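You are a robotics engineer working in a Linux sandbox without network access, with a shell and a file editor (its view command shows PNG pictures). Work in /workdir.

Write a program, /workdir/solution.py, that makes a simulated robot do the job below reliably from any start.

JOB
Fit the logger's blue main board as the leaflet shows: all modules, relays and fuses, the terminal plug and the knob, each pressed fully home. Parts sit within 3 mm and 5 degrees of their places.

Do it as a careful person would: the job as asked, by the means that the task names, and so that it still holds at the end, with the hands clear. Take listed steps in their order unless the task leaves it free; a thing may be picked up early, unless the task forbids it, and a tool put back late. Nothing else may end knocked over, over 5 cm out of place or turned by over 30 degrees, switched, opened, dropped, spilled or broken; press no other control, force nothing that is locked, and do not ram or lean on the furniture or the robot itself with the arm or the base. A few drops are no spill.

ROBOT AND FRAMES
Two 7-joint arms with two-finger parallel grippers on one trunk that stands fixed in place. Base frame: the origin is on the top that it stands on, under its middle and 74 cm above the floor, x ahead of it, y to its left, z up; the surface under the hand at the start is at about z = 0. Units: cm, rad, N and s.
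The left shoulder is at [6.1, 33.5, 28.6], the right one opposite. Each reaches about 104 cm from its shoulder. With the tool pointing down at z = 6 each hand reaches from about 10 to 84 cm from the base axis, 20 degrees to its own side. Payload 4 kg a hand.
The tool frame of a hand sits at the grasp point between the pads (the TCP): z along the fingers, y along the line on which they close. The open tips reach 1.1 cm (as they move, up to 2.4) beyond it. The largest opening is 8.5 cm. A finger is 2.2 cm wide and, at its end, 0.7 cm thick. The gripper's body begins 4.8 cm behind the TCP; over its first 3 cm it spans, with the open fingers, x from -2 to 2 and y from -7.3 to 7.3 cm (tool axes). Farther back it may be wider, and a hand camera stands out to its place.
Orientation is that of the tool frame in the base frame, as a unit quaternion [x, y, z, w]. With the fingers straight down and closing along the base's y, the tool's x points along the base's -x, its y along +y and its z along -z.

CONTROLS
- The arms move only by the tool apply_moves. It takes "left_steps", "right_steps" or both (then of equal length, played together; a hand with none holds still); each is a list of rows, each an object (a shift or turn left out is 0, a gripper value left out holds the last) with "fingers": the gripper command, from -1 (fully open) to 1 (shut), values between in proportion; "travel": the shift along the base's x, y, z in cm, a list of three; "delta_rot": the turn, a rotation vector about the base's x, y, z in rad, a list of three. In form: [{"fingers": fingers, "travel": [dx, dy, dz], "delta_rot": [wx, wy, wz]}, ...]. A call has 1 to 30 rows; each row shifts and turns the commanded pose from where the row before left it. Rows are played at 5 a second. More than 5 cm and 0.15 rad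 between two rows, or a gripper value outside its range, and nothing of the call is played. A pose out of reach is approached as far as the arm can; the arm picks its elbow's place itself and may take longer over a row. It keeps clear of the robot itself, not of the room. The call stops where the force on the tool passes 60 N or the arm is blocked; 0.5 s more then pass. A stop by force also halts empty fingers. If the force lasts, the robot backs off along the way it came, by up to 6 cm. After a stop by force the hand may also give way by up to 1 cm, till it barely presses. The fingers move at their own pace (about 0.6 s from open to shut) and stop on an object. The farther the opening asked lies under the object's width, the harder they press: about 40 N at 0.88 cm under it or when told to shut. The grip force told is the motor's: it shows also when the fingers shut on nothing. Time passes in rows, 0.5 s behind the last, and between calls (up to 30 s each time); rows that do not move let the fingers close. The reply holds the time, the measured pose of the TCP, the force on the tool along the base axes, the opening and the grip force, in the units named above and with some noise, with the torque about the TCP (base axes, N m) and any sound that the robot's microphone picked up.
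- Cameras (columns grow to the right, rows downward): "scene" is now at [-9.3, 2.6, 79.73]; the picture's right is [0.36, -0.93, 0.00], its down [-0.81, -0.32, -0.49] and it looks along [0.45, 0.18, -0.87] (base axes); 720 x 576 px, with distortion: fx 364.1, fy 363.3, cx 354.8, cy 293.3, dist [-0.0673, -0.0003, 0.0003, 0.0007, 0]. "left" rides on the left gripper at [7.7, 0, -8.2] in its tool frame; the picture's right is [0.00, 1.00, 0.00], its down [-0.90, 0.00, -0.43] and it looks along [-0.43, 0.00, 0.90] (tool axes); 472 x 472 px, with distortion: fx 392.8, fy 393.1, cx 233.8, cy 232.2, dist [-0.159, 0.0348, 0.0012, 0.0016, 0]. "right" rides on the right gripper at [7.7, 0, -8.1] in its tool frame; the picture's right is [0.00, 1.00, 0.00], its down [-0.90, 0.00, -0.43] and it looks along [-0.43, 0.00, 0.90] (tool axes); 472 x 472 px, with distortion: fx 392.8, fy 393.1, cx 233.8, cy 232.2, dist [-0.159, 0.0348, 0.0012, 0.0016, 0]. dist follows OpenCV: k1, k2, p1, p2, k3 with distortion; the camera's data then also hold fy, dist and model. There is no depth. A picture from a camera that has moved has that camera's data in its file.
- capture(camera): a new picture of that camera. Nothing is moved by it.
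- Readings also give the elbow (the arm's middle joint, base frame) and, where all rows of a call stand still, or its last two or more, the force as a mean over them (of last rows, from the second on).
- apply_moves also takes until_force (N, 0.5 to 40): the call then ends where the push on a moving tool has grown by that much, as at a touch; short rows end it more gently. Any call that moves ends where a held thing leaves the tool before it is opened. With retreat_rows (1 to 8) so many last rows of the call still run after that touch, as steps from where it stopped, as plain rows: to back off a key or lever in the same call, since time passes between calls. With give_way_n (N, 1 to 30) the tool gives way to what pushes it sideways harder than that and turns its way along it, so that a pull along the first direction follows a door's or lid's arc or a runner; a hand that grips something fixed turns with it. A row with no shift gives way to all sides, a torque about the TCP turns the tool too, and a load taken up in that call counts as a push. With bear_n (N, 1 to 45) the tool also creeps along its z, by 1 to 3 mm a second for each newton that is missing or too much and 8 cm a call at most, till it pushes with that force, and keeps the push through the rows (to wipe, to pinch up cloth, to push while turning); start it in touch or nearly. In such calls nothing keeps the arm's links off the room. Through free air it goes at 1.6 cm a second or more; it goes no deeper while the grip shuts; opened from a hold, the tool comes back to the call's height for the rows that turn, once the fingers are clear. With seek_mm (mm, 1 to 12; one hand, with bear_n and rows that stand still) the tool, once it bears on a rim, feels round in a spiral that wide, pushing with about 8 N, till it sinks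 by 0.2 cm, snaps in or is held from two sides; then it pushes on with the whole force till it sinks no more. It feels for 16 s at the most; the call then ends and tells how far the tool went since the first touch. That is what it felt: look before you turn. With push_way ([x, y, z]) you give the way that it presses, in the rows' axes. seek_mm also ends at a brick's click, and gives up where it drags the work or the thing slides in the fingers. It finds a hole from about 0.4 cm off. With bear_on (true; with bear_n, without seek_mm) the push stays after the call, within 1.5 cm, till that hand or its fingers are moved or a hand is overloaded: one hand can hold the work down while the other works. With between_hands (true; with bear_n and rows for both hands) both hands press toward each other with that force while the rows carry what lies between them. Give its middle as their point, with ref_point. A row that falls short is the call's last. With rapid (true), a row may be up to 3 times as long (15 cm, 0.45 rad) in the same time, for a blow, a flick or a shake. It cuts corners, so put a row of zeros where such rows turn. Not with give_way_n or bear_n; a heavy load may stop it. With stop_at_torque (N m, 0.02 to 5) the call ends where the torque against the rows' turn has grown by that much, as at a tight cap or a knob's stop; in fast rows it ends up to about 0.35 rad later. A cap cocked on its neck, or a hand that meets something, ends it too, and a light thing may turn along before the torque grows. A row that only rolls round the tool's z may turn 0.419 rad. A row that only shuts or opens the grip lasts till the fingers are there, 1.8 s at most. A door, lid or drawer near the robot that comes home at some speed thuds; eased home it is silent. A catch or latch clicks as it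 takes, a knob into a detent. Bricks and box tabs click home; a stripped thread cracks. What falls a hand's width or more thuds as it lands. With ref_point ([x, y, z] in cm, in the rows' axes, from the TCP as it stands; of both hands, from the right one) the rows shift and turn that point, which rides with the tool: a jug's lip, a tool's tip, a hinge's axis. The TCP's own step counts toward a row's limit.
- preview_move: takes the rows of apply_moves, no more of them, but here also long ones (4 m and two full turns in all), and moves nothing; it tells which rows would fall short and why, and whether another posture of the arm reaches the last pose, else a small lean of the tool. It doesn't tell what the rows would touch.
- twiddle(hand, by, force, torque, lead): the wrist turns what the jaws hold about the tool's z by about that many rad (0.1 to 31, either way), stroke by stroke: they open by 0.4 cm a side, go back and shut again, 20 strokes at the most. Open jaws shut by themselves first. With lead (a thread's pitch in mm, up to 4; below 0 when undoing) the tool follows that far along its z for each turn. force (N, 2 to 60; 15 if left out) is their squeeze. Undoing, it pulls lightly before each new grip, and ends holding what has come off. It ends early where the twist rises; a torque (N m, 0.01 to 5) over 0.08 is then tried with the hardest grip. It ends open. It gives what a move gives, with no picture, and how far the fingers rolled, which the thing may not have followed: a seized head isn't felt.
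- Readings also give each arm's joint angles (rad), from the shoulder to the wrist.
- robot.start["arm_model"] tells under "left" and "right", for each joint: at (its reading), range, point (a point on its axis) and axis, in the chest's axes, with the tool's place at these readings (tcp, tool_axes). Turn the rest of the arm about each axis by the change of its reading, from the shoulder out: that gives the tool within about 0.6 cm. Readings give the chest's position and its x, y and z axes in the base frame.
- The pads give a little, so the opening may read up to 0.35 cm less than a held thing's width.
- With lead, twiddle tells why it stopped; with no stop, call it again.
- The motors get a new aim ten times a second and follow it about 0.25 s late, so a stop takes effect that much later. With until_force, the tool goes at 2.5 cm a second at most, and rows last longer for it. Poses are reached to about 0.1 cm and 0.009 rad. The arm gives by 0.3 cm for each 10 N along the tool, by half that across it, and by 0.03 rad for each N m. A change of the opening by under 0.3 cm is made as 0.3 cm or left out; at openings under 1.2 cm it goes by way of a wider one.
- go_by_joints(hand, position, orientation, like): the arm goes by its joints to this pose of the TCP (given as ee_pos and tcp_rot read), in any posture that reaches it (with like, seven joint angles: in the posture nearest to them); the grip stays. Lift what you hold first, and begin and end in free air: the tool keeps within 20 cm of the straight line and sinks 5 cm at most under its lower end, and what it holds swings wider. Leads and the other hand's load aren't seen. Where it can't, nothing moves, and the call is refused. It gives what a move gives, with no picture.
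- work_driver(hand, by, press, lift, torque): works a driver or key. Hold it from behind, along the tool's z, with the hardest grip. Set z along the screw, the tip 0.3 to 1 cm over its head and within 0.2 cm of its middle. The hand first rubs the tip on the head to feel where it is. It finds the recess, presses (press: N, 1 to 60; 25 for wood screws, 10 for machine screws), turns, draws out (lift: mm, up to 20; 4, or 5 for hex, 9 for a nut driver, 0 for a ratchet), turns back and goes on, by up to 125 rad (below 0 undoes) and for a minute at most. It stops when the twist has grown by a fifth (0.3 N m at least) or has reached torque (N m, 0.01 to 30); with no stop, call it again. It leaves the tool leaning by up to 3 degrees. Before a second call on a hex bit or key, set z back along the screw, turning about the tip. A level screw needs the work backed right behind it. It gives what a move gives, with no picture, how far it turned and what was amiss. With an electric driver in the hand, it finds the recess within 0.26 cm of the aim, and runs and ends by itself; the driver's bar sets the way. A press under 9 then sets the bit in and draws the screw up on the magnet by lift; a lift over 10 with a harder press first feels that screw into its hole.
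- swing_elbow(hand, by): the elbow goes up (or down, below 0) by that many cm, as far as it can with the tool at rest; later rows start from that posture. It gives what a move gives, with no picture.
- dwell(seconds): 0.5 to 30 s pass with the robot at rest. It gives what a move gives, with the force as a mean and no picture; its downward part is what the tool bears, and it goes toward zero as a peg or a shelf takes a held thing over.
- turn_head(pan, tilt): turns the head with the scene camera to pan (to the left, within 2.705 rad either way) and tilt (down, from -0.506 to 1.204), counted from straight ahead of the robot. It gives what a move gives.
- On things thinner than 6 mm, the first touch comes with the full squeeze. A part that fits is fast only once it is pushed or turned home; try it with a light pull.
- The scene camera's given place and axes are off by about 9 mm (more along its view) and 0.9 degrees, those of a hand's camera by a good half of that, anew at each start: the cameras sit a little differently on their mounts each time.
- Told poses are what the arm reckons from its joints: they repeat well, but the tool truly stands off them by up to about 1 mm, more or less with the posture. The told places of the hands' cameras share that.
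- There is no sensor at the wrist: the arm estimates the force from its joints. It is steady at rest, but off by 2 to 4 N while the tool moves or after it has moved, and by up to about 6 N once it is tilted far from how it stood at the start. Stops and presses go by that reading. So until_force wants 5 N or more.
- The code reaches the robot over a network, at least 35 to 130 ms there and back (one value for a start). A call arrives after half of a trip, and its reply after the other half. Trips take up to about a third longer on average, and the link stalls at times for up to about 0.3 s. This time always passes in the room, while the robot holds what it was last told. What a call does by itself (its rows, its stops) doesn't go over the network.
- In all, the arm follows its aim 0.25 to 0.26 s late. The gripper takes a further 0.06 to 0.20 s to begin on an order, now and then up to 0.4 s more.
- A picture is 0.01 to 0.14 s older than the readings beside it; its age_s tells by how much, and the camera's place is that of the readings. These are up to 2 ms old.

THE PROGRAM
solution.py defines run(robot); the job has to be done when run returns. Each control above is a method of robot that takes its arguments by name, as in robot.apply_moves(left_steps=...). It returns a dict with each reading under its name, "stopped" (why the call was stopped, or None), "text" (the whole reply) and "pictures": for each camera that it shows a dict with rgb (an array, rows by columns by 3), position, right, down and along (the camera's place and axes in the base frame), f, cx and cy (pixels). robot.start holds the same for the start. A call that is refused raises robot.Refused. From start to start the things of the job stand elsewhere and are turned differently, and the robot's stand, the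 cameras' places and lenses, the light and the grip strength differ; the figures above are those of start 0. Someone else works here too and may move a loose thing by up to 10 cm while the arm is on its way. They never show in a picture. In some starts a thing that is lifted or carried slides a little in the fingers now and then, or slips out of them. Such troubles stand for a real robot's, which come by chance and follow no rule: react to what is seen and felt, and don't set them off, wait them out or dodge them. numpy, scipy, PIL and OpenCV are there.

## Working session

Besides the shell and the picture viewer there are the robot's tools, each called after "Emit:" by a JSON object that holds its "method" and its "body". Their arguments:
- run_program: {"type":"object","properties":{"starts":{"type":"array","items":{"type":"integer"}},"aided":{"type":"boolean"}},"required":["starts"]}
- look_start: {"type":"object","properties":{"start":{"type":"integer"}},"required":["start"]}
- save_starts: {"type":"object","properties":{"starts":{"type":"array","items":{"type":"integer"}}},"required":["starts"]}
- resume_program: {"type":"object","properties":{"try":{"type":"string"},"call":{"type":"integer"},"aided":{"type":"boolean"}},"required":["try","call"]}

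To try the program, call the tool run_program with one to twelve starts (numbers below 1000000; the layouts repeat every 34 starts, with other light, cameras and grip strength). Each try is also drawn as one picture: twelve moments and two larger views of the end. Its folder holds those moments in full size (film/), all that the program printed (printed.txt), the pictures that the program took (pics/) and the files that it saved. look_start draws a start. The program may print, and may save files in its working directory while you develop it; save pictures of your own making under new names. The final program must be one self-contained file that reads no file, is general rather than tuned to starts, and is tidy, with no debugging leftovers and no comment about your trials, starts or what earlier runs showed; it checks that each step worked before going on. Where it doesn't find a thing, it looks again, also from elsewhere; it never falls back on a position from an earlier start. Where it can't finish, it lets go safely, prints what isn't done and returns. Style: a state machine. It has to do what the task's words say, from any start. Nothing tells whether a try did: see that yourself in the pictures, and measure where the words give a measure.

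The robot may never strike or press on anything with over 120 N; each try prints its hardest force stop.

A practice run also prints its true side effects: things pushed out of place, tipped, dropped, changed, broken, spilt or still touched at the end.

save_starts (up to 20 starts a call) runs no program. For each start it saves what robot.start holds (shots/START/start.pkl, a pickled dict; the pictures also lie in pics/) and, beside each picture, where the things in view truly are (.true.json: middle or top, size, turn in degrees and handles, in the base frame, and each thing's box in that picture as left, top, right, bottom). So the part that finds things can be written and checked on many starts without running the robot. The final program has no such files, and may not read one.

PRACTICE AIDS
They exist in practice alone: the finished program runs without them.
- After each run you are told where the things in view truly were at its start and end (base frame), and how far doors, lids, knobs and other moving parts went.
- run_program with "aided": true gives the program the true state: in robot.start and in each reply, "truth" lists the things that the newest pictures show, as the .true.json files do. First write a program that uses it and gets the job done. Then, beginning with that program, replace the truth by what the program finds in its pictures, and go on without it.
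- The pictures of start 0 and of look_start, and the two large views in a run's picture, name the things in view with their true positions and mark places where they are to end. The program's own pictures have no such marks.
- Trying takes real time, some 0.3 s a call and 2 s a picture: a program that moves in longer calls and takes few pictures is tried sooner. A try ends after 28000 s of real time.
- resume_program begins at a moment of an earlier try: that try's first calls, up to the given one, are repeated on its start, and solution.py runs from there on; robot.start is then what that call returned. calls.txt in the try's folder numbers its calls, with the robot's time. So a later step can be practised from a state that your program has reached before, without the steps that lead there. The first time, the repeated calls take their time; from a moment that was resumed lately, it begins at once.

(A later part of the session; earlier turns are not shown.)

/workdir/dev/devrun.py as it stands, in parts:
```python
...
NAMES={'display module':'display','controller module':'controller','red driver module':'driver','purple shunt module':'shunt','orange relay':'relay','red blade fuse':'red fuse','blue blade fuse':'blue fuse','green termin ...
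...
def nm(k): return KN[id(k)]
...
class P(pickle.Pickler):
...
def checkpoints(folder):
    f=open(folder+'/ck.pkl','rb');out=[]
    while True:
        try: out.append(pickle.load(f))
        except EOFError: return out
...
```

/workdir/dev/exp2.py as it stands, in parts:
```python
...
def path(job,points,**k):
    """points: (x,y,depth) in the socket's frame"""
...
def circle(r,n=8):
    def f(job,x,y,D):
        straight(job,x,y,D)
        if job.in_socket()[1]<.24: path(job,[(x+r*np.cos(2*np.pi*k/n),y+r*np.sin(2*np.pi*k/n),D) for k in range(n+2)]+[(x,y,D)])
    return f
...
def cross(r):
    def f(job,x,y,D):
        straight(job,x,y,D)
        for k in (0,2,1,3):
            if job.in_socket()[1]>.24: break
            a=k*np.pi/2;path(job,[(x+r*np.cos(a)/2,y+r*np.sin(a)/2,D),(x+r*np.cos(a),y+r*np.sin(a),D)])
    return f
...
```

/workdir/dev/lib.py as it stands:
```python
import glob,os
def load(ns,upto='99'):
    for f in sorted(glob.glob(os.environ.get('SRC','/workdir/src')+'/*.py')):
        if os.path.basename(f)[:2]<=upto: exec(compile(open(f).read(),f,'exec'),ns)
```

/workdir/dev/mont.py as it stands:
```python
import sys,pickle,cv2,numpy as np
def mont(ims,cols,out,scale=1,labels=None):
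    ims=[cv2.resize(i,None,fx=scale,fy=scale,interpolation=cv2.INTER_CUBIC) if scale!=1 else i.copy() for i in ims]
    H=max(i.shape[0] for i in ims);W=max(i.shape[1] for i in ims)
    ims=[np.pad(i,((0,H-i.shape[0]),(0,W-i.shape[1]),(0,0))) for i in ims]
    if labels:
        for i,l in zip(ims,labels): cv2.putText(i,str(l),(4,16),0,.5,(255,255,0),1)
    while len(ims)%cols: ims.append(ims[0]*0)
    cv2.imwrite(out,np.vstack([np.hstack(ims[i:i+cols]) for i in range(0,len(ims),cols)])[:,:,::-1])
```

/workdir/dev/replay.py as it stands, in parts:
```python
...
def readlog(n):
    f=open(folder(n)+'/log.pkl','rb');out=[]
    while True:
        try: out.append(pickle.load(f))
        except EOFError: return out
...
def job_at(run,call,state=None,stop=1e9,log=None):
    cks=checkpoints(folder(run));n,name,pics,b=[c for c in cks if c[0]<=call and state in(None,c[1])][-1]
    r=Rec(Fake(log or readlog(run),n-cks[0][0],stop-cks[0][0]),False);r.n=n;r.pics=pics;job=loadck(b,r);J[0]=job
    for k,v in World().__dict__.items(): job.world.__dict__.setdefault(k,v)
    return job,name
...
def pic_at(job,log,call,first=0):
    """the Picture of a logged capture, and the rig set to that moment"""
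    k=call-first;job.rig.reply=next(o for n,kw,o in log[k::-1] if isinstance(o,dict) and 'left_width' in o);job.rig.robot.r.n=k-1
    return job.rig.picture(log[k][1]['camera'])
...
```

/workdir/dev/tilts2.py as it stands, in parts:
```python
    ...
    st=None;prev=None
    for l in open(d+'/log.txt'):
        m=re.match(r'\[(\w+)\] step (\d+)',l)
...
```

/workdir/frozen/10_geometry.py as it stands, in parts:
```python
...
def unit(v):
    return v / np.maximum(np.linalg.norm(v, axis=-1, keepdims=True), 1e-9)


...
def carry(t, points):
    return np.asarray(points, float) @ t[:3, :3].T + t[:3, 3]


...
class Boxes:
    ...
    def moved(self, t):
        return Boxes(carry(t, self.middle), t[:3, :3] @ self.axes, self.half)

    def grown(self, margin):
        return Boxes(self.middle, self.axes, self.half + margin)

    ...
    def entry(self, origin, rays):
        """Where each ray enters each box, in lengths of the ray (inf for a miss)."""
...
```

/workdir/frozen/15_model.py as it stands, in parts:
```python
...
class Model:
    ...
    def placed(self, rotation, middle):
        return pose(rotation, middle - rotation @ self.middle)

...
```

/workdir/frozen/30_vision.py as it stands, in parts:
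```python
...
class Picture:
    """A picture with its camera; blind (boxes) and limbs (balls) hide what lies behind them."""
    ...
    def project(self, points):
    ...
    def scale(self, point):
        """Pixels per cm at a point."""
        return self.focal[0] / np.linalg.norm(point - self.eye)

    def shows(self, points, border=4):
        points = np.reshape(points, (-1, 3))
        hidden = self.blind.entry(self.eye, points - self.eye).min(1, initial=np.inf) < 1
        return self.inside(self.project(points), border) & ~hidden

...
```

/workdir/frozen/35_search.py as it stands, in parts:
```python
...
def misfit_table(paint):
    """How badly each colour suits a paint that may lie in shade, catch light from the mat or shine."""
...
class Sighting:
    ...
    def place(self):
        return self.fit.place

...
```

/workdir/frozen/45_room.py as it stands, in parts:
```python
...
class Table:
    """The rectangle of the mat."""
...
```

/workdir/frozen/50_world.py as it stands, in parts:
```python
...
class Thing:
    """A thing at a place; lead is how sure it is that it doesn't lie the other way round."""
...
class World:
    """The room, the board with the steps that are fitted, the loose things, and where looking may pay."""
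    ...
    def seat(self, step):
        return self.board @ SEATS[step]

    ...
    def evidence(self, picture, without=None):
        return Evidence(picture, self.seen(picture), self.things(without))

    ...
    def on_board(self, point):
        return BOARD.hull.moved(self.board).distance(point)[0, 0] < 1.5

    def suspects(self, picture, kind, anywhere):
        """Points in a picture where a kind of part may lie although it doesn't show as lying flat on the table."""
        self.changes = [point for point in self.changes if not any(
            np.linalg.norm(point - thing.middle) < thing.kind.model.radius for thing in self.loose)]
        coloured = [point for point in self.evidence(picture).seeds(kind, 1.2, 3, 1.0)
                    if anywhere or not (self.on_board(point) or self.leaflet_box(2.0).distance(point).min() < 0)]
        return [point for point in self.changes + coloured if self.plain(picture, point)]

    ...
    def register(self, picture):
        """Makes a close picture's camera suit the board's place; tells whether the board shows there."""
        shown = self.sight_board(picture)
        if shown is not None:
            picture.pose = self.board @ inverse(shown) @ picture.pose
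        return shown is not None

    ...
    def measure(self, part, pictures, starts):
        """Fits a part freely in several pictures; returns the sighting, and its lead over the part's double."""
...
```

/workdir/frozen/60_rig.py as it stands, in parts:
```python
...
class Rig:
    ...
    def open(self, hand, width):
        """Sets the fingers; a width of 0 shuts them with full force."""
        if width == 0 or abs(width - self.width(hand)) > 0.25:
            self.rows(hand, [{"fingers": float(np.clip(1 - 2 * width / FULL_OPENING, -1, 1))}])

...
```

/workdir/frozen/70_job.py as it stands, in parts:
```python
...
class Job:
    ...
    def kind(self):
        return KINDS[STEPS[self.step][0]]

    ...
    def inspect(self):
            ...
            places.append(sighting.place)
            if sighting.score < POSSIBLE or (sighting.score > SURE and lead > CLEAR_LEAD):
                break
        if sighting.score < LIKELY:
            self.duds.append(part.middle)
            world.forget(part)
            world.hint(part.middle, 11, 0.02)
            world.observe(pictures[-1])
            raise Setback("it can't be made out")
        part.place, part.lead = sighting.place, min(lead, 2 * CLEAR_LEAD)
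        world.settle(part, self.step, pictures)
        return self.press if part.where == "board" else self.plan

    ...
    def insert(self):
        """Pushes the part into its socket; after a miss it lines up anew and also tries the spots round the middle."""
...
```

View /workdir/viz/a.png

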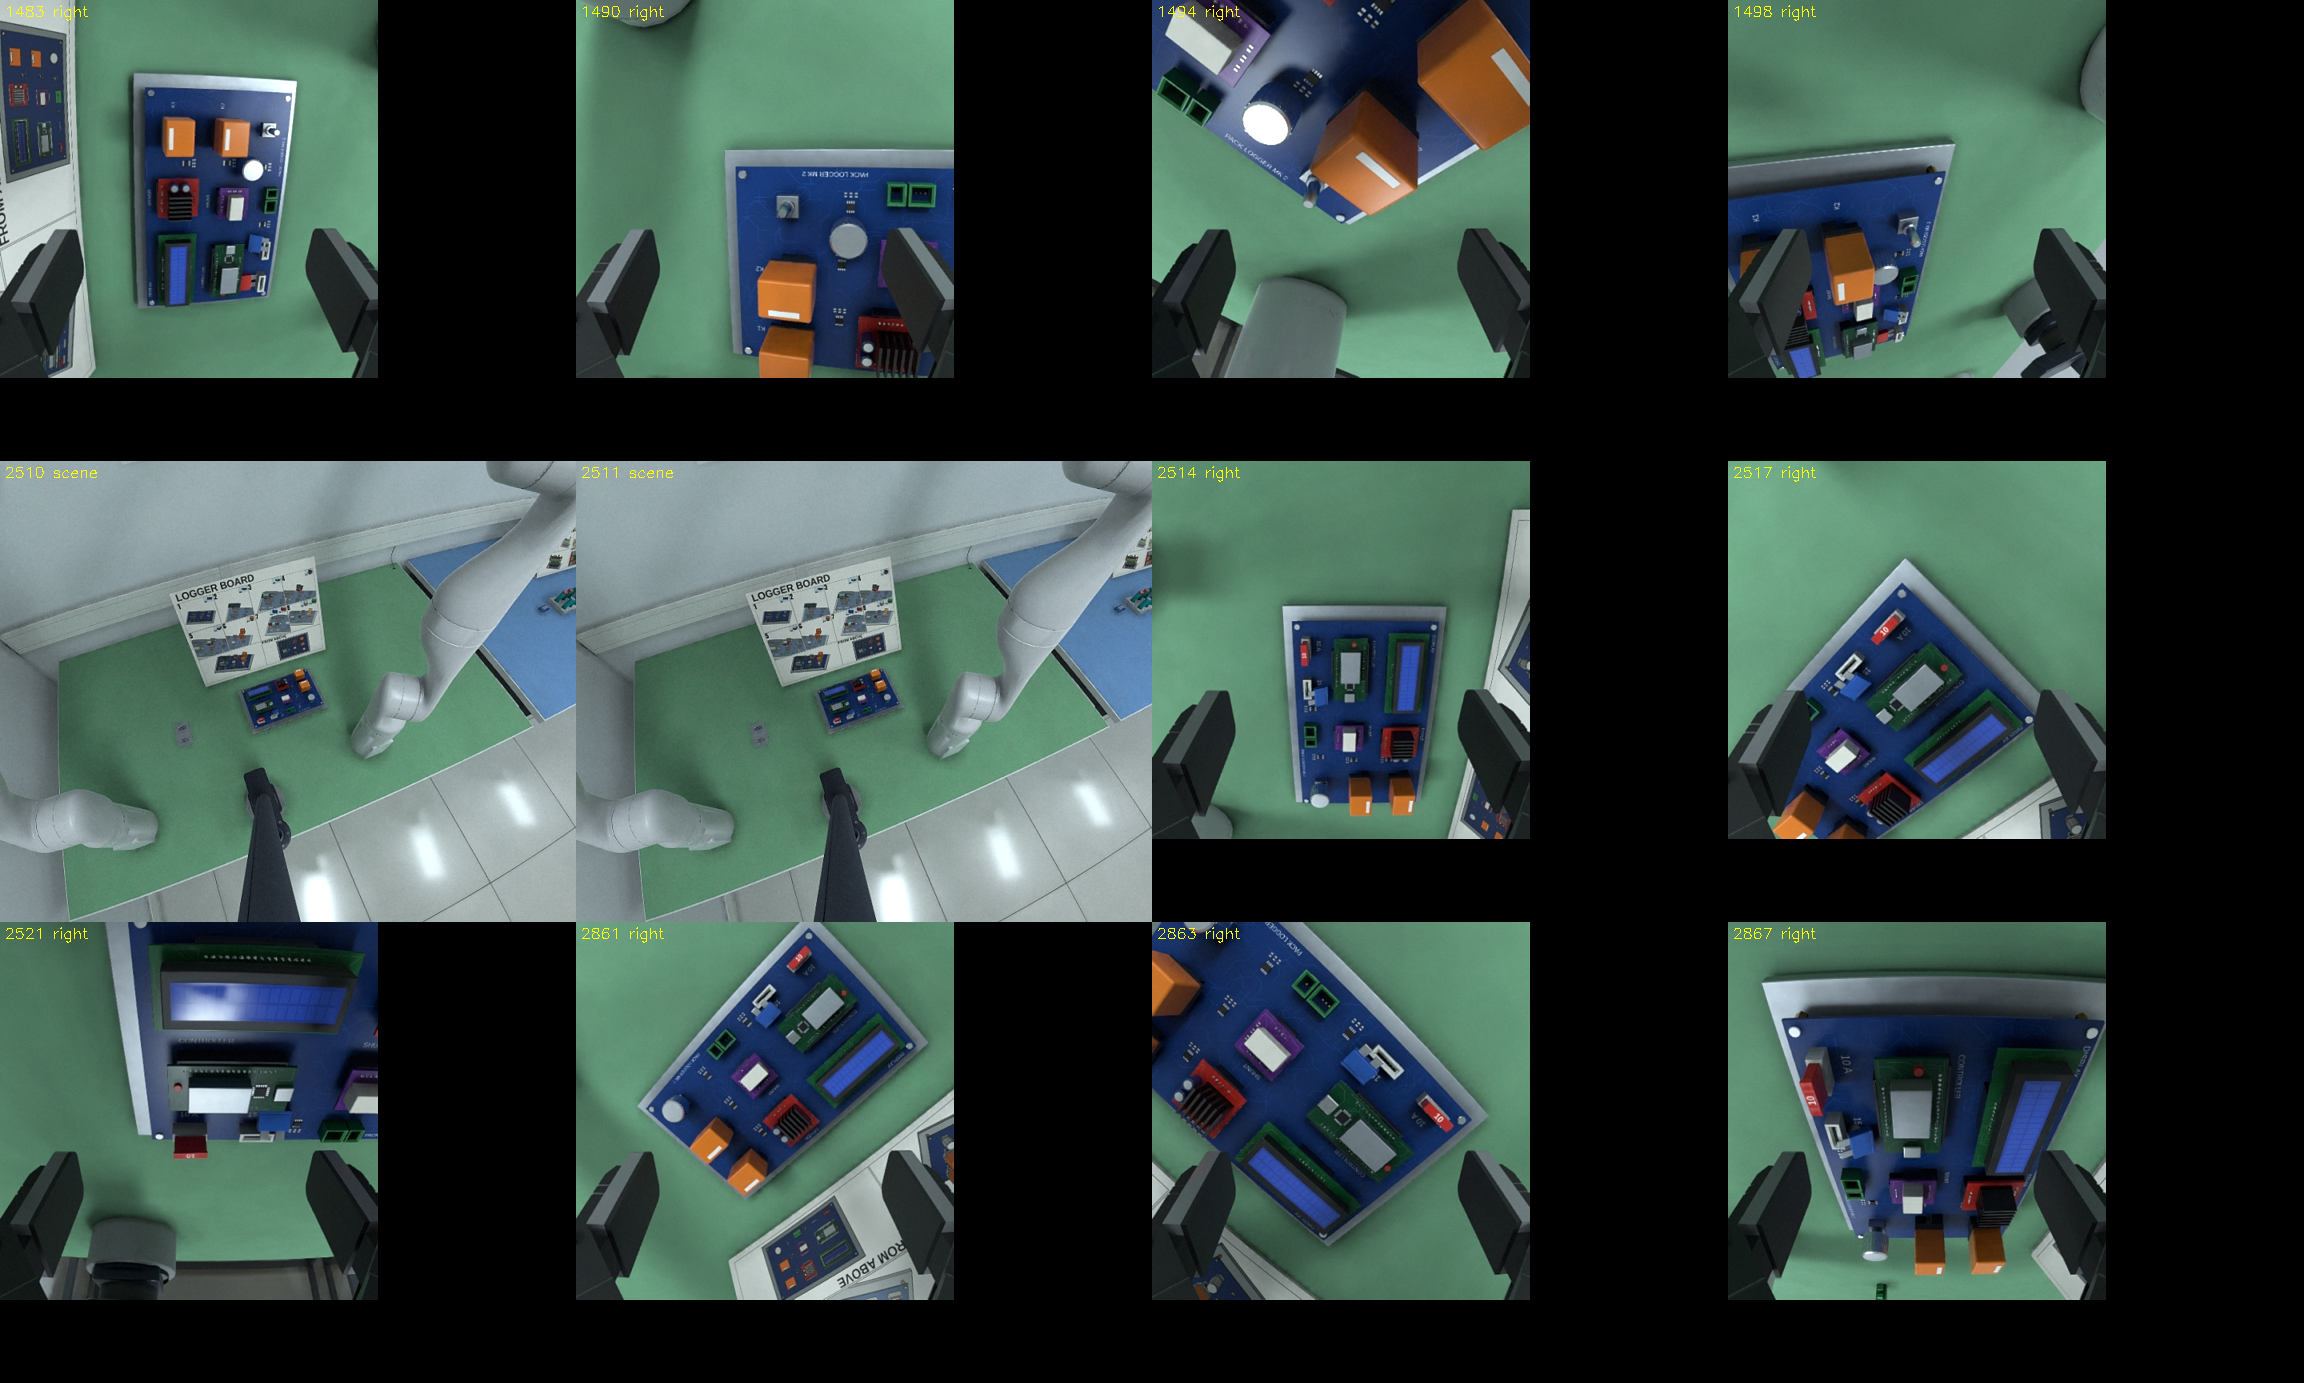

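```bash
cd /workdir && cat > dev/mk_onboard.py <<'E'
"""collects inspect episodes in which the part truly lay on the board (not in its socket) -> onboard/*.pkl"""
from replay import *
import re,io,contextlib
os.makedirs('/workdir/onboard',exist_ok=True)
for d in sorted(glob.glob('/workdir/runs/0[2-9]*_start*')):
    run='%d_%s'%(int(d.split('/')[-1][:3]),d.split('start')[-1])
    if len(sys.argv)>1 and int(run.split('_')[0]) not in eval(sys.argv[1]): continue
    if not os.path.exists(d+'/log.txt') or not os.path.exists(d+'/log.pkl'): continue
    txt=open(d+'/log.txt').read()
    if 'settle propped' not in txt and 'made out' not in txt: continue
    try: cks=checkpoints(d)
    except Exception as e: print(run,'no ck',e);continue
    log=None;first=cks[0][0]
    for (n,name,pics,b),nxt in zip(cks,cks[1:]):
        if name!='inspect': continue
        if log is None: log=readlog(run)
        calls=[k for k in range(n+1,nxt[0]+1) if k-first<len(log) and log[k-first][0]=='capture' and log[k-first][1]['camera']!='scene']
        if len(calls)<2: continue
        try: job,_=job_at(run,n,'inspect',log=log)
        except Exception as e: print(run,n,'load',repr(e)[:80]);break
        w=job.world;kn=nm(job.kind)
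        T=[t for k in calls for t in log[k-first][2].get('truth',[]) if NAMES.get(t['name'])==kn]
        T=[t for t in T if w.on_board(np.array(t['centre'])) and t['centre'][2]>1.5 and not any(np.linalg.norm((np.array(t['centre'])-carry(w.seat(s),job.kind.model.middle))[:2])<0.35 and t['tilt']<10 for s in range(10) if STEPS[s][0]==kn)]
        if not T: continue
        t=T[0];c=np.array(t['centre']);P=[]
        with contextlib.redirect_stdout(io.StringIO()):
            for k in calls:
                p=pic_at(job,log,k,first)
                if p.shows(c,25)[0] and np.linalg.norm(p.eye-c)<27: P.append((k,p))
        if len(P)<2: continue
        w.overview=None;w.interest=None
        if job.part in w.loose: w.loose.remove(job.part)
        class Q(pickle.Pickler):
            def persistent_id(s,o): return nm(o) if isinstance(o,Kind) else None
        for k,p in P: p.rgb=p.rgb.astype(np.float16);p.smooth=None
        Q(open('/workdir/onboard/%s_%d.pkl'%(run,n),'wb')).dump((kn,w.__dict__ | dict(table=w.table.__dict__),[(k,p.__dict__) for k,p in P],t,job.part.middle))
        print(run,n,kn,c.round(1),'tilt',round(t['tilt']),[k for k,p in P],'suspect off %.1f'%np.linalg.norm(job.part.middle-c),flush=True)
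E
cd dev && OMP_NUM_THREADS=1 timeout 560 python3 mk_onboard.py 2>&1 | tail -90
```

```text
21_1 448 relay [24.9 10.5  4. ] tilt 0 [452, 456] suspect off 0.8
21_1 467 relay [24.9 10.5  4. ] tilt 0 [471, 475] suspect off 0.2
21_1 485 relay [24.9 10.5  4. ] tilt 0 [490, 494] suspect off 0.2
22_31 375 relay [38.5 11.5  3.5] tilt 90 [377, 380] suspect off 1.0
23_1 121 display [24.9  3.8  3.8] tilt 0 [123, 126] suspect off 1.1
24_6 133 display [18.8  1.6  3. ] tilt 0 [135, 138] suspect off 0.4
24_6 710 relay [23.   2.9  3.5] tilt 103 [712, 716] suspect off 3.0
24_6 872 red fuse [26.  -9.6  2.6] tilt 52 [878, 882] suspect off 0.5
27_11 876 relay [30.4 -8.7  4.8] tilt 0 [881, 883] suspect off 1.0
27_11 920 blue fuse [27.   3.6  2.2] tilt 88 [923, 927] suspect off 1.5
27_11 1241 blue fuse [27.   3.6  2.2] tilt 88 [1243, 1246] suspect off 4.9
27_11 1401 blue fuse [27.   3.6  2.2] tilt 88 [1403, 1406] suspect off 3.2
27_11 1413 blue fuse [27.   3.6  2.2] tilt 88 [1416, 1419] suspect off 7.0
27_11 1833 blue fuse [27.   3.6  2.2] tilt 88 [1837, 1841] suspect off 6.8
27_11 1848 blue fuse [27.   3.6  2.2] tilt 88 [1850, 1855] suspect off 3.9
27_11 1863 blue fuse [27.   3.6  2.2] tilt 88 [1867, 1871] suspect off 5.8
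31_20 246 driver [29.   4.   4.2] tilt 0 [248, 251] suspect off 1.5
34_26 799 knob [25.3 11.2  3. ] tilt 90 [801, 806] suspect off 0.4
34_26 822 knob [25.1 11.2  3. ] tilt 90 [827, 831, 835, 838] suspect off 0.3
38_18 385 relay [ 31.8 -16.5   4. ] tilt 4 [388, 393] suspect off 1.4
39_35 325 shunt [26.3  8.1  3. ] tilt 129 [327, 330] suspect off 0.4
41_48 848 knob [ 23.9 -18.4   3. ] tilt 90 [850, 854] suspect off 0.4
41_48 872 knob [ 23.2 -18.4   3. ] tilt 90 [876, 881, 884, 888] suspect off 0.5
41_48 905 knob [ 22.7 -18.6   3. ] tilt 90 [909, 914, 917] suspect off 0.6
41_48 934 knob [ 22.6 -18.5   3. ] tilt 90 [939, 944, 947, 954] suspect off 0.3
41_48 969 knob [ 22.  -18.9   3. ] tilt 90 [974, 980, 984] suspect off 0.8
41_48 1206 knob [ 22.  -18.9   3. ] tilt 90 [1209, 1214] suspect off 6.2
41_48 1438 knob [ 22.  -18.9   3. ] tilt 90 [1441, 1446] suspect off 3.7
41_48 1516 knob [ 22.  -18.9   3. ] tilt 90 [1518, 1524, 1530, 1532] suspect off 2.6
41_50 250 driver [ 28.3 -16.    4.2] tilt 0 [253, 257] suspect off 1.6
42_48 876 knob [ 24.7 -19.1   2.8] tilt 0 [878, 883] suspect off 8.6
42_48 1040 knob [ 24.7 -19.1   2.8] tilt 0 [1043, 1047] suspect off 11.0
42_48 1378 knob [ 24.7 -19.1   2.8] tilt 0 [1380, 1384] suspect off 7.9
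42_48 1403 knob [ 24.7 -19.1   2.8] tilt 0 [1407, 1411] suspect off 6.0
42_48 1483 knob [ 24.7 -19.1   2.8] tilt 0 [1490, 1494, 1498] suspect off 6.2
42_48 1949 knob [ 24.7 -19.1   2.8] tilt 0 [1952, 1958] suspect off 3.5
42_48 2149 knob [ 24.7 -19.1   2.8] tilt 0 [2152, 2156] suspect off 8.6
42_48 2284 knob [ 24.7 -19.1   2.8] tilt 0 [2289, 2294] suspect off 6.2
42_48 2331 knob [ 24.7 -19.1   2.8] tilt 0 [2333, 2340] suspect off 2.1
42_48 2358 knob [ 24.7 -19.    2.8] tilt 0 [2362, 2367] suspect off 0.3
42_48 2434 red fuse [23.4 -6.4  2.2] tilt 88 [2438, 2440] suspect off 1.6
42_48 2514 blue fuse [ 23.  -11.3   2.6] tilt 117 [2517, 2521] suspect off 5.1
42_48 2708 blue fuse [ 23.  -11.3   2.6] tilt 117 [2710, 2716] suspect off 8.5
42_48 2861 blue fuse [ 23.  -11.3   2.6] tilt 117 [2863, 2867] suspect off 3.7
42_48 3074 blue fuse [ 23.  -11.3   2.6] tilt 117 [3077, 3080] suspect off 3.1
42_48 3214 blue fuse [ 23.  -11.3   2.6] tilt 117 [3217, 3222] suspect off 2.7
42_48 3514 blue fuse [ 23.  -11.3   2.6] tilt 117 [3517, 3522] suspect off 2.8
42_48 3587 blue fuse [ 23.  -11.3   2.6] tilt 117 [3590, 3594] suspect off 7.2
42_48 3703 blue fuse [ 23.  -11.3   2.6] tilt 117 [3705, 3707] suspect off 6.5
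42_48 3950 blue fuse [ 23.  -11.3   2.6] tilt 117 [3953, 3956] suspect off 7.2
42_48 4160 blue fuse [ 23.  -11.3   2.6] tilt 117 [4162, 4166] suspect off 5.1
42_48 4390 blue fuse [ 23.  -11.3   2.6] tilt 117 [4392, 4396] suspect off 8.6
42_48 4461 blue fuse [ 23.  -11.3   2.6] tilt 117 [4463, 4468] suspect off 7.3
42_48 4543 blue fuse [ 23.  -11.3   2.6] tilt 117 [4545, 4550] suspect off 3.7
42_48 4687 blue fuse [ 23.  -11.3   2.6] tilt 117 [4690, 4695] suspect off 2.8
42_48 4774 blue fuse [ 23.  -11.3   2.6] tilt 117 [4776, 4779] suspect off 3.4
42_48 5267 blue fuse [ 23.  -11.3   2.6] tilt 117 [5269, 5272] suspect off 6.6
42_48 5521 blue fuse [ 23.  -11.3   2.6] tilt 117 [5526, 5531] suspect off 5.8
42_48 5665 blue fuse [ 23.  -11.3   2.6] tilt 117 [5669, 5673] suspect off 2.7
42_48 5767 blue fuse [ 23.  -11.3   2.6] tilt 117 [5769, 5772] suspect off 4.3
```

```bash
cd /workdir && cat > dev/t_onboard.py <<'E'
"""t_onboard.py [pattern]: measure + suspects on the recorded on-board cases"""
import sys,glob,pickle,time;sys.path.insert(0,'/workdir/dev')
import lib;lib.load(globals())
from mont import mont
np.set_printoptions(precision=2,suppress=True,linewidth=220)
class U(pickle.Unpickler):
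    def persistent_load(s,k): return BOARD_KIND if k=='board' else KINDS[k]
    def find_class(s,m,n): return globals()[n] if n in('Thing','Boxes','Picture','Table','World','Model') else super().find_class(m,n)
def case(f):
    kn,wd,P,t,sus=U(open(f,'rb')).load()
    w=World();tb=Table.__new__(Table);tb.__dict__=wd['table'];w.__dict__.update(wd);w.table=tb;w.interest=World().interest;w.changes=[]
    pics=[]
    for k,d in P:
        p=Picture.__new__(Picture);p.__dict__=d;p.rgb=p.rgb.astype(np.float32);p.smooth=cv2.GaussianBlur(p.rgb,(0,0),0.6);p.n=k;pics.append(p)
    c=np.array(t['centre'])
    w.loose=[x for x in w.loose if x.where!='unclear' and not (x.kind is KINDS[kn] and w.on_board(x.middle))]
    if '42_48' in f:
        w.fitted-={8} ; 
        if kn=='knob': w.fitted-={6,7}
    for p in pics: w.register(p)
    return kn,w,pics,t,c
def draw(pic,items=(),S=1,crop=None,im=None):
    im=cv2.resize(np.clip(pic.rgb if im is None else im,0,255).astype(np.uint8),None,fx=S,fy=S,interpolation=cv2.INTER_CUBIC)
    for m,P,col in items:
        pts=carry(P,m.points);v=(m.boxes.moved(P).grown(-.003).entry(pic.eye,pts-pic.eye).min(1)>1)&pic.shows(pts)
        for p in pic.project(pts[v]): cv2.circle(im,tuple(np.round(((p+.5)*S-.5)*8).astype(int)),4,col,-1,8,3)
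    if crop is not None:
        c=(pic.project(np.asarray(crop[0],float))*S).astype(int);h=int(crop[1]*pic.scale(crop[0])*S);im=np.pad(im,((h,h),(h,h),(0,0)));c=np.clip(c,0,pic.size*S);im=im[c[1]:c[1]+2*h,c[0]:c[0]+2*h]
    return im
def files(pat): return [f for f in sorted(glob.glob('/workdir/onboard/*.pkl')) if any(p in f for p in pat.split(','))]
if __name__=='__main__':
    rng=np.random.default_rng(0);ok=0;n=0;fs=files(sys.argv[1] if len(sys.argv)>1 else '_')
    if len(sys.argv)>2: fs=fs[int(sys.argv[2])::2]
    for f in fs:
        kn,w,pics,t,c=case(f);k=KINDS[kn];t0=time.time()
        sus=[]
        for p in pics[:2]:
            S=w.suspects(p,k,True);d=[np.linalg.norm(np.cross(s-c,unit(c-p.eye))) for s in S];sus.append(next((i for i,x in enumerate(d) if x<1.5),'-'))
        rng=np.random.default_rng(int(f.split('_')[-1][:-4]))
        part=Thing(k,k.model.placed(np.eye(3),c+np.r_[rng.normal(size=2)*0.7,2.7-c[2]]),'unclear');w.loose.append(part)
        s,lead=w.measure(part,pics[:3],[part.place])
        e=carry(s.place,k.model.middle)-c;tilt=np.degrees(np.arccos(np.clip(s.place[2,2],-1,1)));good=np.linalg.norm(e)<0.45 and abs(tilt-t['tilt'])<12
        ok+=good and s.score>LIKELY;n+=1
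        print('%-12s %-9s n%d sus %s err %s tilt %3.0f/%3.0f g%5.1f q%5.2f s%.2f sc%5.2f lead %.1f %s %.0fs'%(f.split('/')[-1][:-4],kn,len(pics),sus,e,tilt,t['tilt'],s.gain,s.quality,s.fit.support,s.score,lead,('ok' if s.score>LIKELY else 'LOW') if good else 'WRONG!' if s.score>LIKELY else 'miss',time.time()-t0),flush=True)
    print(ok,n)
E
cd dev; export OMP_NUM_THREADS=1; (timeout 560 python3 t_onboard.py _ 0 > /tmp/o0 2>&1 &  timeout 560 python3 t_onboard.py _ 1 > /tmp/o1 2>&1; wait); sort /tmp/o0 /tmp/o1 | tee /tmp/base_onboard
```

```text
11 30
12 30
21_1_448     relay     n2 sus [0, '-'] err [ 0.14  0.09 -0.12] tilt   1/  0 g 48.6 q 0.77 s0.58 sc 0.68 lead 4.4 ok 4s
21_1_467     relay     n2 sus [0, '-'] err [ 0.29 -0.01 -0.11] tilt   5/  0 g 48.4 q 0.78 s0.50 sc 0.64 lead 4.1 ok 4s
21_1_485     relay     n2 sus [0, '-'] err [ 0.27 -0.03  0.02] tilt   4/  0 g 48.4 q 0.79 s0.63 sc 0.71 lead 4.4 ok 3s
22_31_375    relay     n2 sus [0, 0] err [ 0.   -0.09 -0.11] tilt  89/ 90 g 63.9 q 0.69 s0.74 sc 0.72 lead 2.8 ok 3s
23_1_121     display   n2 sus ['-', '-'] err [ 0.03  0.02 -0.17] tilt   3/  0 g 78.5 q 0.58 s0.62 sc 0.60 lead 1.7 ok 3s
24_6_133     display   n2 sus ['-', '-'] err [-0.11  0.04 -0.14] tilt   1/  0 g 82.0 q 0.56 s0.59 sc 0.58 lead 5.9 ok 3s
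24_6_710     relay     n2 sus [0, 0] err [-0.12  0.07 -0.19] tilt 102/103 g 61.3 q 0.68 s0.70 sc 0.69 lead 1.5 ok 3s
24_6_872     red fuse  n2 sus [0, 0] err [-0.19  0.05 -0.15] tilt  53/ 52 g 15.7 q 0.76 s0.89 sc 0.83 lead inf ok 2s
27_11_1241   blue fuse n2 sus ['-', 0] err [ 0.52  0.14 -0.14] tilt   9/ 88 g  6.6 q 0.12 s0.45 sc 0.28 lead inf miss 3s
27_11_1401   blue fuse n2 sus [2, 0] err [0.25 0.07 0.08] tilt  61/ 88 g  3.6 q 0.17 s0.56 sc 0.37 lead inf miss 2s
27_11_1413   blue fuse n2 sus [0, '-'] err [0.14 0.26 0.81] tilt 126/ 88 g  7.4 q 0.29 s0.60 sc 0.45 lead inf WRONG! 2s
27_11_1833   blue fuse n2 sus ['-', '-'] err [ -6.49  -2.33 -11.35] tilt  79/ 88 g  0.0 q-1.00 s0.30 sc-0.75 lead inf miss 2s
27_11_1848   blue fuse n2 sus ['-', '-'] err [ 2.52 -0.04 -6.28] tilt  60/ 88 g  0.0 q-1.00 s0.36 sc-0.75 lead inf miss 2s
27_11_1863   blue fuse n2 sus ['-', 0] err [ -3.21 -10.43 -17.04] tilt  88/ 88 g  0.0 q-1.00 s0.36 sc-0.75 lead inf miss 2s
27_11_876    relay     n2 sus [0, 0] err [ 0.14  0.11 -0.05] tilt   0/  0 g 56.1 q 0.79 s0.73 sc 0.76 lead 4.9 ok 3s
27_11_920    blue fuse n2 sus ['-', '-'] err [ 1.2  -4.97 -7.03] tilt 116/ 88 g  0.0 q-1.00 s0.44 sc-0.75 lead inf miss 2s
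31_20_246    driver    n2 sus [0, '-'] err [-0.13  0.02 -0.09] tilt   0/  0 g 40.3 q 0.51 s0.79 sc 0.65 lead 7.1 ok 6s
34_26_799    knob      n2 sus ['-', 0] err [-0.94 -0.53 -0.29] tilt   4/ 90 g  7.5 q-0.14 s0.33 sc 0.10 lead 1.4 miss 4s
34_26_822    knob      n4 sus [2, '-'] err [-0.11  0.1  -0.11] tilt  90/ 90 g 22.1 q 0.52 s0.63 sc 0.58 lead 0.1 ok 6s
38_18_385    relay     n2 sus [0, 0] err [ 0.01  0.09 -0.15] tilt   5/  4 g 56.2 q 0.85 s0.65 sc 0.75 lead 5.5 ok 3s
39_35_325    shunt     n2 sus [2, 0] err [-0.04 -0.06 -0.1 ] tilt 128/129 g 31.0 q 0.44 s0.74 sc 0.59 lead 5.8 ok 3s
41_48_1206   knob      n2 sus [0, '-'] err [-0.41  0.03 -0.4 ] tilt   7/ 90 g 12.4 q 0.24 s0.40 sc 0.32 lead 0.9 miss 4s
41_48_1438   knob      n2 sus [0, 0] err [ 0.42 -0.14 -0.32] tilt   4/ 90 g  4.4 q-0.33 s0.35 sc-0.08 lead 1.6 miss 4s
41_48_1516   knob      n4 sus [0, 0] err [-0.01 -0.06 -0.09] tilt  91/ 90 g 25.0 q 0.52 s0.62 sc 0.57 lead 0.4 ok 7s
41_48_848    knob      n2 sus [1, 0] err [-0.33 -0.03  0.3 ] tilt  15/ 90 g 18.6 q 0.28 s0.57 sc 0.43 lead 1.4 WRONG! 3s
41_48_872    knob      n4 sus [0, '-'] err [ 0.07 -0.08  0.14] tilt  55/ 90 g 19.8 q 0.43 s0.31 sc 0.37 lead 1.3 miss 4s
41_48_905    knob      n3 sus [0, '-'] err [-0.09 -0.02 -0.1 ] tilt  92/ 90 g 22.5 q 0.56 s0.58 sc 0.57 lead 0.3 ok 6s
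41_48_934    knob      n4 sus [0, 0] err [-0.06  0.03 -0.09] tilt  91/ 90 g 23.0 q 0.51 s0.65 sc 0.58 lead 0.6 ok 5s
41_48_969    knob      n3 sus [0, 0] err [ 1.37  0.06 -2.22] tilt  42/ 90 g  9.1 q-0.59 s0.26 sc-0.34 lead 0.1 miss 6s
41_50_250    driver    n2 sus [1, 1] err [ 0.15  0.05 -0.11] tilt   0/  0 g 38.0 q 0.26 s0.74 sc 0.50 lead 5.4 ok 6s
42_48_1040   knob      n2 sus [0, '-'] err [-0.06 -0.2  -0.2 ] tilt   7/  0 g 13.9 q 0.29 s0.40 sc 0.35 lead 0.8 LOW 4s
42_48_1378   knob      n2 sus [2, 0] err [ 0.   -0.01 -0.08] tilt   1/  0 g 19.7 q 0.53 s0.74 sc 0.63 lead 1.3 ok 4s
42_48_1403   knob      n2 sus [0, '-'] err [-0.02 -0.   -0.09] tilt   0/  0 g 14.9 q 0.54 s0.64 sc 0.59 lead 1.2 ok 4s
42_48_1483   knob      n3 sus [0, 0] err [-0.34 -0.    0.14] tilt  14/  0 g 22.4 q 0.18 s0.26 sc 0.22 lead 2.2 miss 6s
42_48_1949   knob      n2 sus [0, 0] err [-0.25  0.33  0.38] tilt  14/  0 g 18.8 q-0.03 s0.27 sc 0.12 lead 1.3 miss 5s
42_48_2149   knob      n2 sus ['-', 0] err [-0.34  0.05 -0.08] tilt   4/  0 g -0.1 q-0.20 s0.37 sc 0.05 lead 0.4 LOW 4s
42_48_2284   knob      n2 sus [0, 1] err [ 0.2   1.17 -1.99] tilt  18/  0 g  9.7 q-0.12 s0.24 sc 0.06 lead 1.0 miss 4s
42_48_2331   knob      n2 sus [0, 0] err [-0.02  0.04 -0.13] tilt   1/  0 g 15.3 q 0.49 s0.73 sc 0.61 lead 1.1 ok 4s
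42_48_2358   knob      n2 sus [0, 0] err [-0.02 -0.03 -0.11] tilt   1/  0 g 16.0 q 0.53 s0.75 sc 0.64 lead 1.4 ok 4s
42_48_2434   red fuse  n2 sus [0, 0] err [ 0.01 -0.06 -0.06] tilt  81/ 88 g 11.0 q 0.60 s0.72 sc 0.66 lead inf ok 2s
42_48_2514   blue fuse n2 sus ['-', '-'] err [0.5  2.48 0.14] tilt  53/117 g  0.3 q-0.04 s0.26 sc 0.11 lead inf miss 2s
42_48_2708   blue fuse n2 sus ['-', '-'] err [-3.48  1.6  -6.66] tilt  79/117 g  0.0 q-1.00 s0.24 sc-0.75 lead inf miss 2s
42_48_2861   blue fuse n2 sus ['-', '-'] err [-0.47 -4.85 -4.3 ] tilt  25/117 g  0.0 q-1.00 s0.38 sc-0.75 lead inf miss 2s
42_48_3074   blue fuse n2 sus [0, '-'] err [3.74 0.42 1.63] tilt   8/117 g -2.2 q-0.38 s0.32 sc-0.13 lead inf miss 2s
42_48_3214   blue fuse n2 sus [0, '-'] err [-10.9    0.47 -16.71] tilt  57/117 g  0.0 q-1.00 s0.40 sc-0.75 lead inf miss 2s
42_48_3514   blue fuse n2 sus ['-', '-'] err [-1.61 -4.73 -6.63] tilt 102/117 g  0.0 q-1.00 s0.34 sc-0.75 lead inf miss 2s
42_48_3587   blue fuse n2 sus ['-', '-'] err [ -5.66  -2.26 -12.84] tilt  90/117 g  0.0 q-1.00 s0.35 sc-0.75 lead inf miss 2s
42_48_3703   blue fuse n2 sus ['-', '-'] err [-0.97 -2.03 -2.19] tilt  82/117 g  2.9 q 0.04 s0.33 sc 0.19 lead inf miss 2s
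42_48_3950   blue fuse n2 sus ['-', '-'] err [ 0.24 -1.51  0.24] tilt 124/117 g  1.4 q-0.43 s0.41 sc-0.18 lead inf miss 2s
42_48_4160   blue fuse n2 sus ['-', '-'] err [1.45 4.25 3.51] tilt 116/117 g -1.7 q-0.41 s0.36 sc-0.16 lead inf miss 2s
42_48_4390   blue fuse n2 sus ['-', '-'] err [-1.13  2.46 -1.54] tilt 125/117 g  4.2 q-0.12 s0.34 sc 0.11 lead inf miss 2s
42_48_4461   blue fuse n2 sus ['-', '-'] err [ 0.13 -5.69 -6.06] tilt  69/117 g  0.0 q-1.00 s0.33 sc-0.75 lead inf miss 2s
42_48_4543   blue fuse n2 sus ['-', '-'] err [ 1.34 -1.85  0.47] tilt  60/117 g -0.1 q-0.23 s0.19 sc-0.02 lead inf miss 2s
42_48_4687   blue fuse n2 sus [0, '-'] err [ -8.91  -4.74 -15.36] tilt 121/117 g  0.0 q-1.00 s0.37 sc-0.75 lead inf miss 2s
42_48_4774   blue fuse n2 sus [0, '-'] err [ 0.01 -0.03 -0.09] tilt 114/117 g  1.9 q-0.00 s0.80 sc 0.25 lead inf LOW 2s
42_48_5267   blue fuse n2 sus ['-', '-'] err [ 4.95 -0.04  0.68] tilt 152/117 g -0.2 q-0.31 s0.29 sc-0.06 lead inf miss 2s
42_48_5521   blue fuse n2 sus ['-', '-'] err [-1.98 -2.2  -0.97] tilt 122/117 g  2.8 q-0.48 s0.32 sc-0.23 lead inf miss 2s
42_48_5665   blue fuse n2 sus ['-', 0] err [ -2.34 -14.88 -12.92] tilt  95/117 g  0.0 q-1.00 s0.42 sc-0.75 lead inf miss 2s
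42_48_5767   blue fuse n2 sus ['-', '-'] err [ 0.26 -7.37  1.16] tilt  67/117 g  0.7 q-0.01 s0.31 sc 0.15 lead inf miss 2s
42_48_876    knob      n2 sus [0, 0] err [-0.01 -0.05 -0.15] tilt   0/  0 g 16.2 q 0.42 s0.59 sc 0.51 lead 0.8 ok 4s
```

```bash
cd /workdir && cat > dev/v_onboard.py <<'E'
from t_onboard import *
ims=[];lab=[]
for f in files(sys.argv[1]):
    kn,w,pics,t,c=case(f);k=KINDS[kn]
    for p in pics[:2]:
        v=w.evidence(p);m=np.max([v.of(x) for x in k.telling],0)
        e=np.stack([(-m).clip(0)*80,m.clip(0)*80,v.strange*80],-1)
        R=float(sys.argv[2]) if len(sys.argv)>2 else 3.5
        ims+=[cv2.resize(draw(p,S=2,crop=(c,R),im=p.rgb*1.3),(230,230)),cv2.resize(draw(p,S=2,crop=(c,R),im=e),(230,230))];lab+=[f.split('/')[-1][:-4],str(p.n)]
        px=p.project(c).astype(int);print(p.n,p.smooth[px[1],px[0]].round(),'board median',np.median(p.smooth[(misfit_table(PAINTS.index('board'))[v.codes]<1.6)&(p.smooth[...,2]>1.6*p.smooth[...,1])],0).round())
mont(ims,8,'/workdir/viz/a.png',1,lab)
E
cd dev; python3 v_onboard.py 27_11_920,27_11_1241,27_11_1413,42_48_2514,42_48_2861,42_48_4774,42_48_1483,42_48_1949,41_48_848,34_26_799
```

```text
1243 [161. 177. 209.] board median [24. 37. 64.]
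1246 [ 43.  67. 107.] board median [30. 50. 87.]
1416 [144. 164. 207.] board median [26. 44. 78.]
1419 [143. 185. 250.] board median [16. 40. 75.]
923 [ 45.  86. 151.] board median [25. 44. 80.]
927 [ 55.  95. 161.] board median [22. 36. 62.]
801 [140. 144. 133.] board median [32. 51. 87.]
806 [237. 235. 213.] board median [24. 46. 83.]
850 [281. 266. 237.] board median [20. 37. 63.]
854 [153. 155. 141.] board median [23. 41. 74.]
1490 [132. 133. 124.] board median [24. 47. 84.]
1494 [295. 277. 246.] board median [ 8. 19. 38.]
1952 [316. 294. 260.] board median [22. 39. 68.]
1958 [133. 132. 121.] board median [23. 45. 83.]
2517 [ 44.  84. 146.] board median [23. 44. 79.]
2521 [ 38.  79. 141.] board median [21. 38. 70.]
2863 [ 42.  82. 144.] board median [23. 45. 82.]
2867 [ 50.  88. 148.] board median [18. 37. 66.]
4776 [ 49.  85. 145.] board median [24. 45. 80.]
4779 [ 34.  70. 126.] board median [21. 39. 70.]
```

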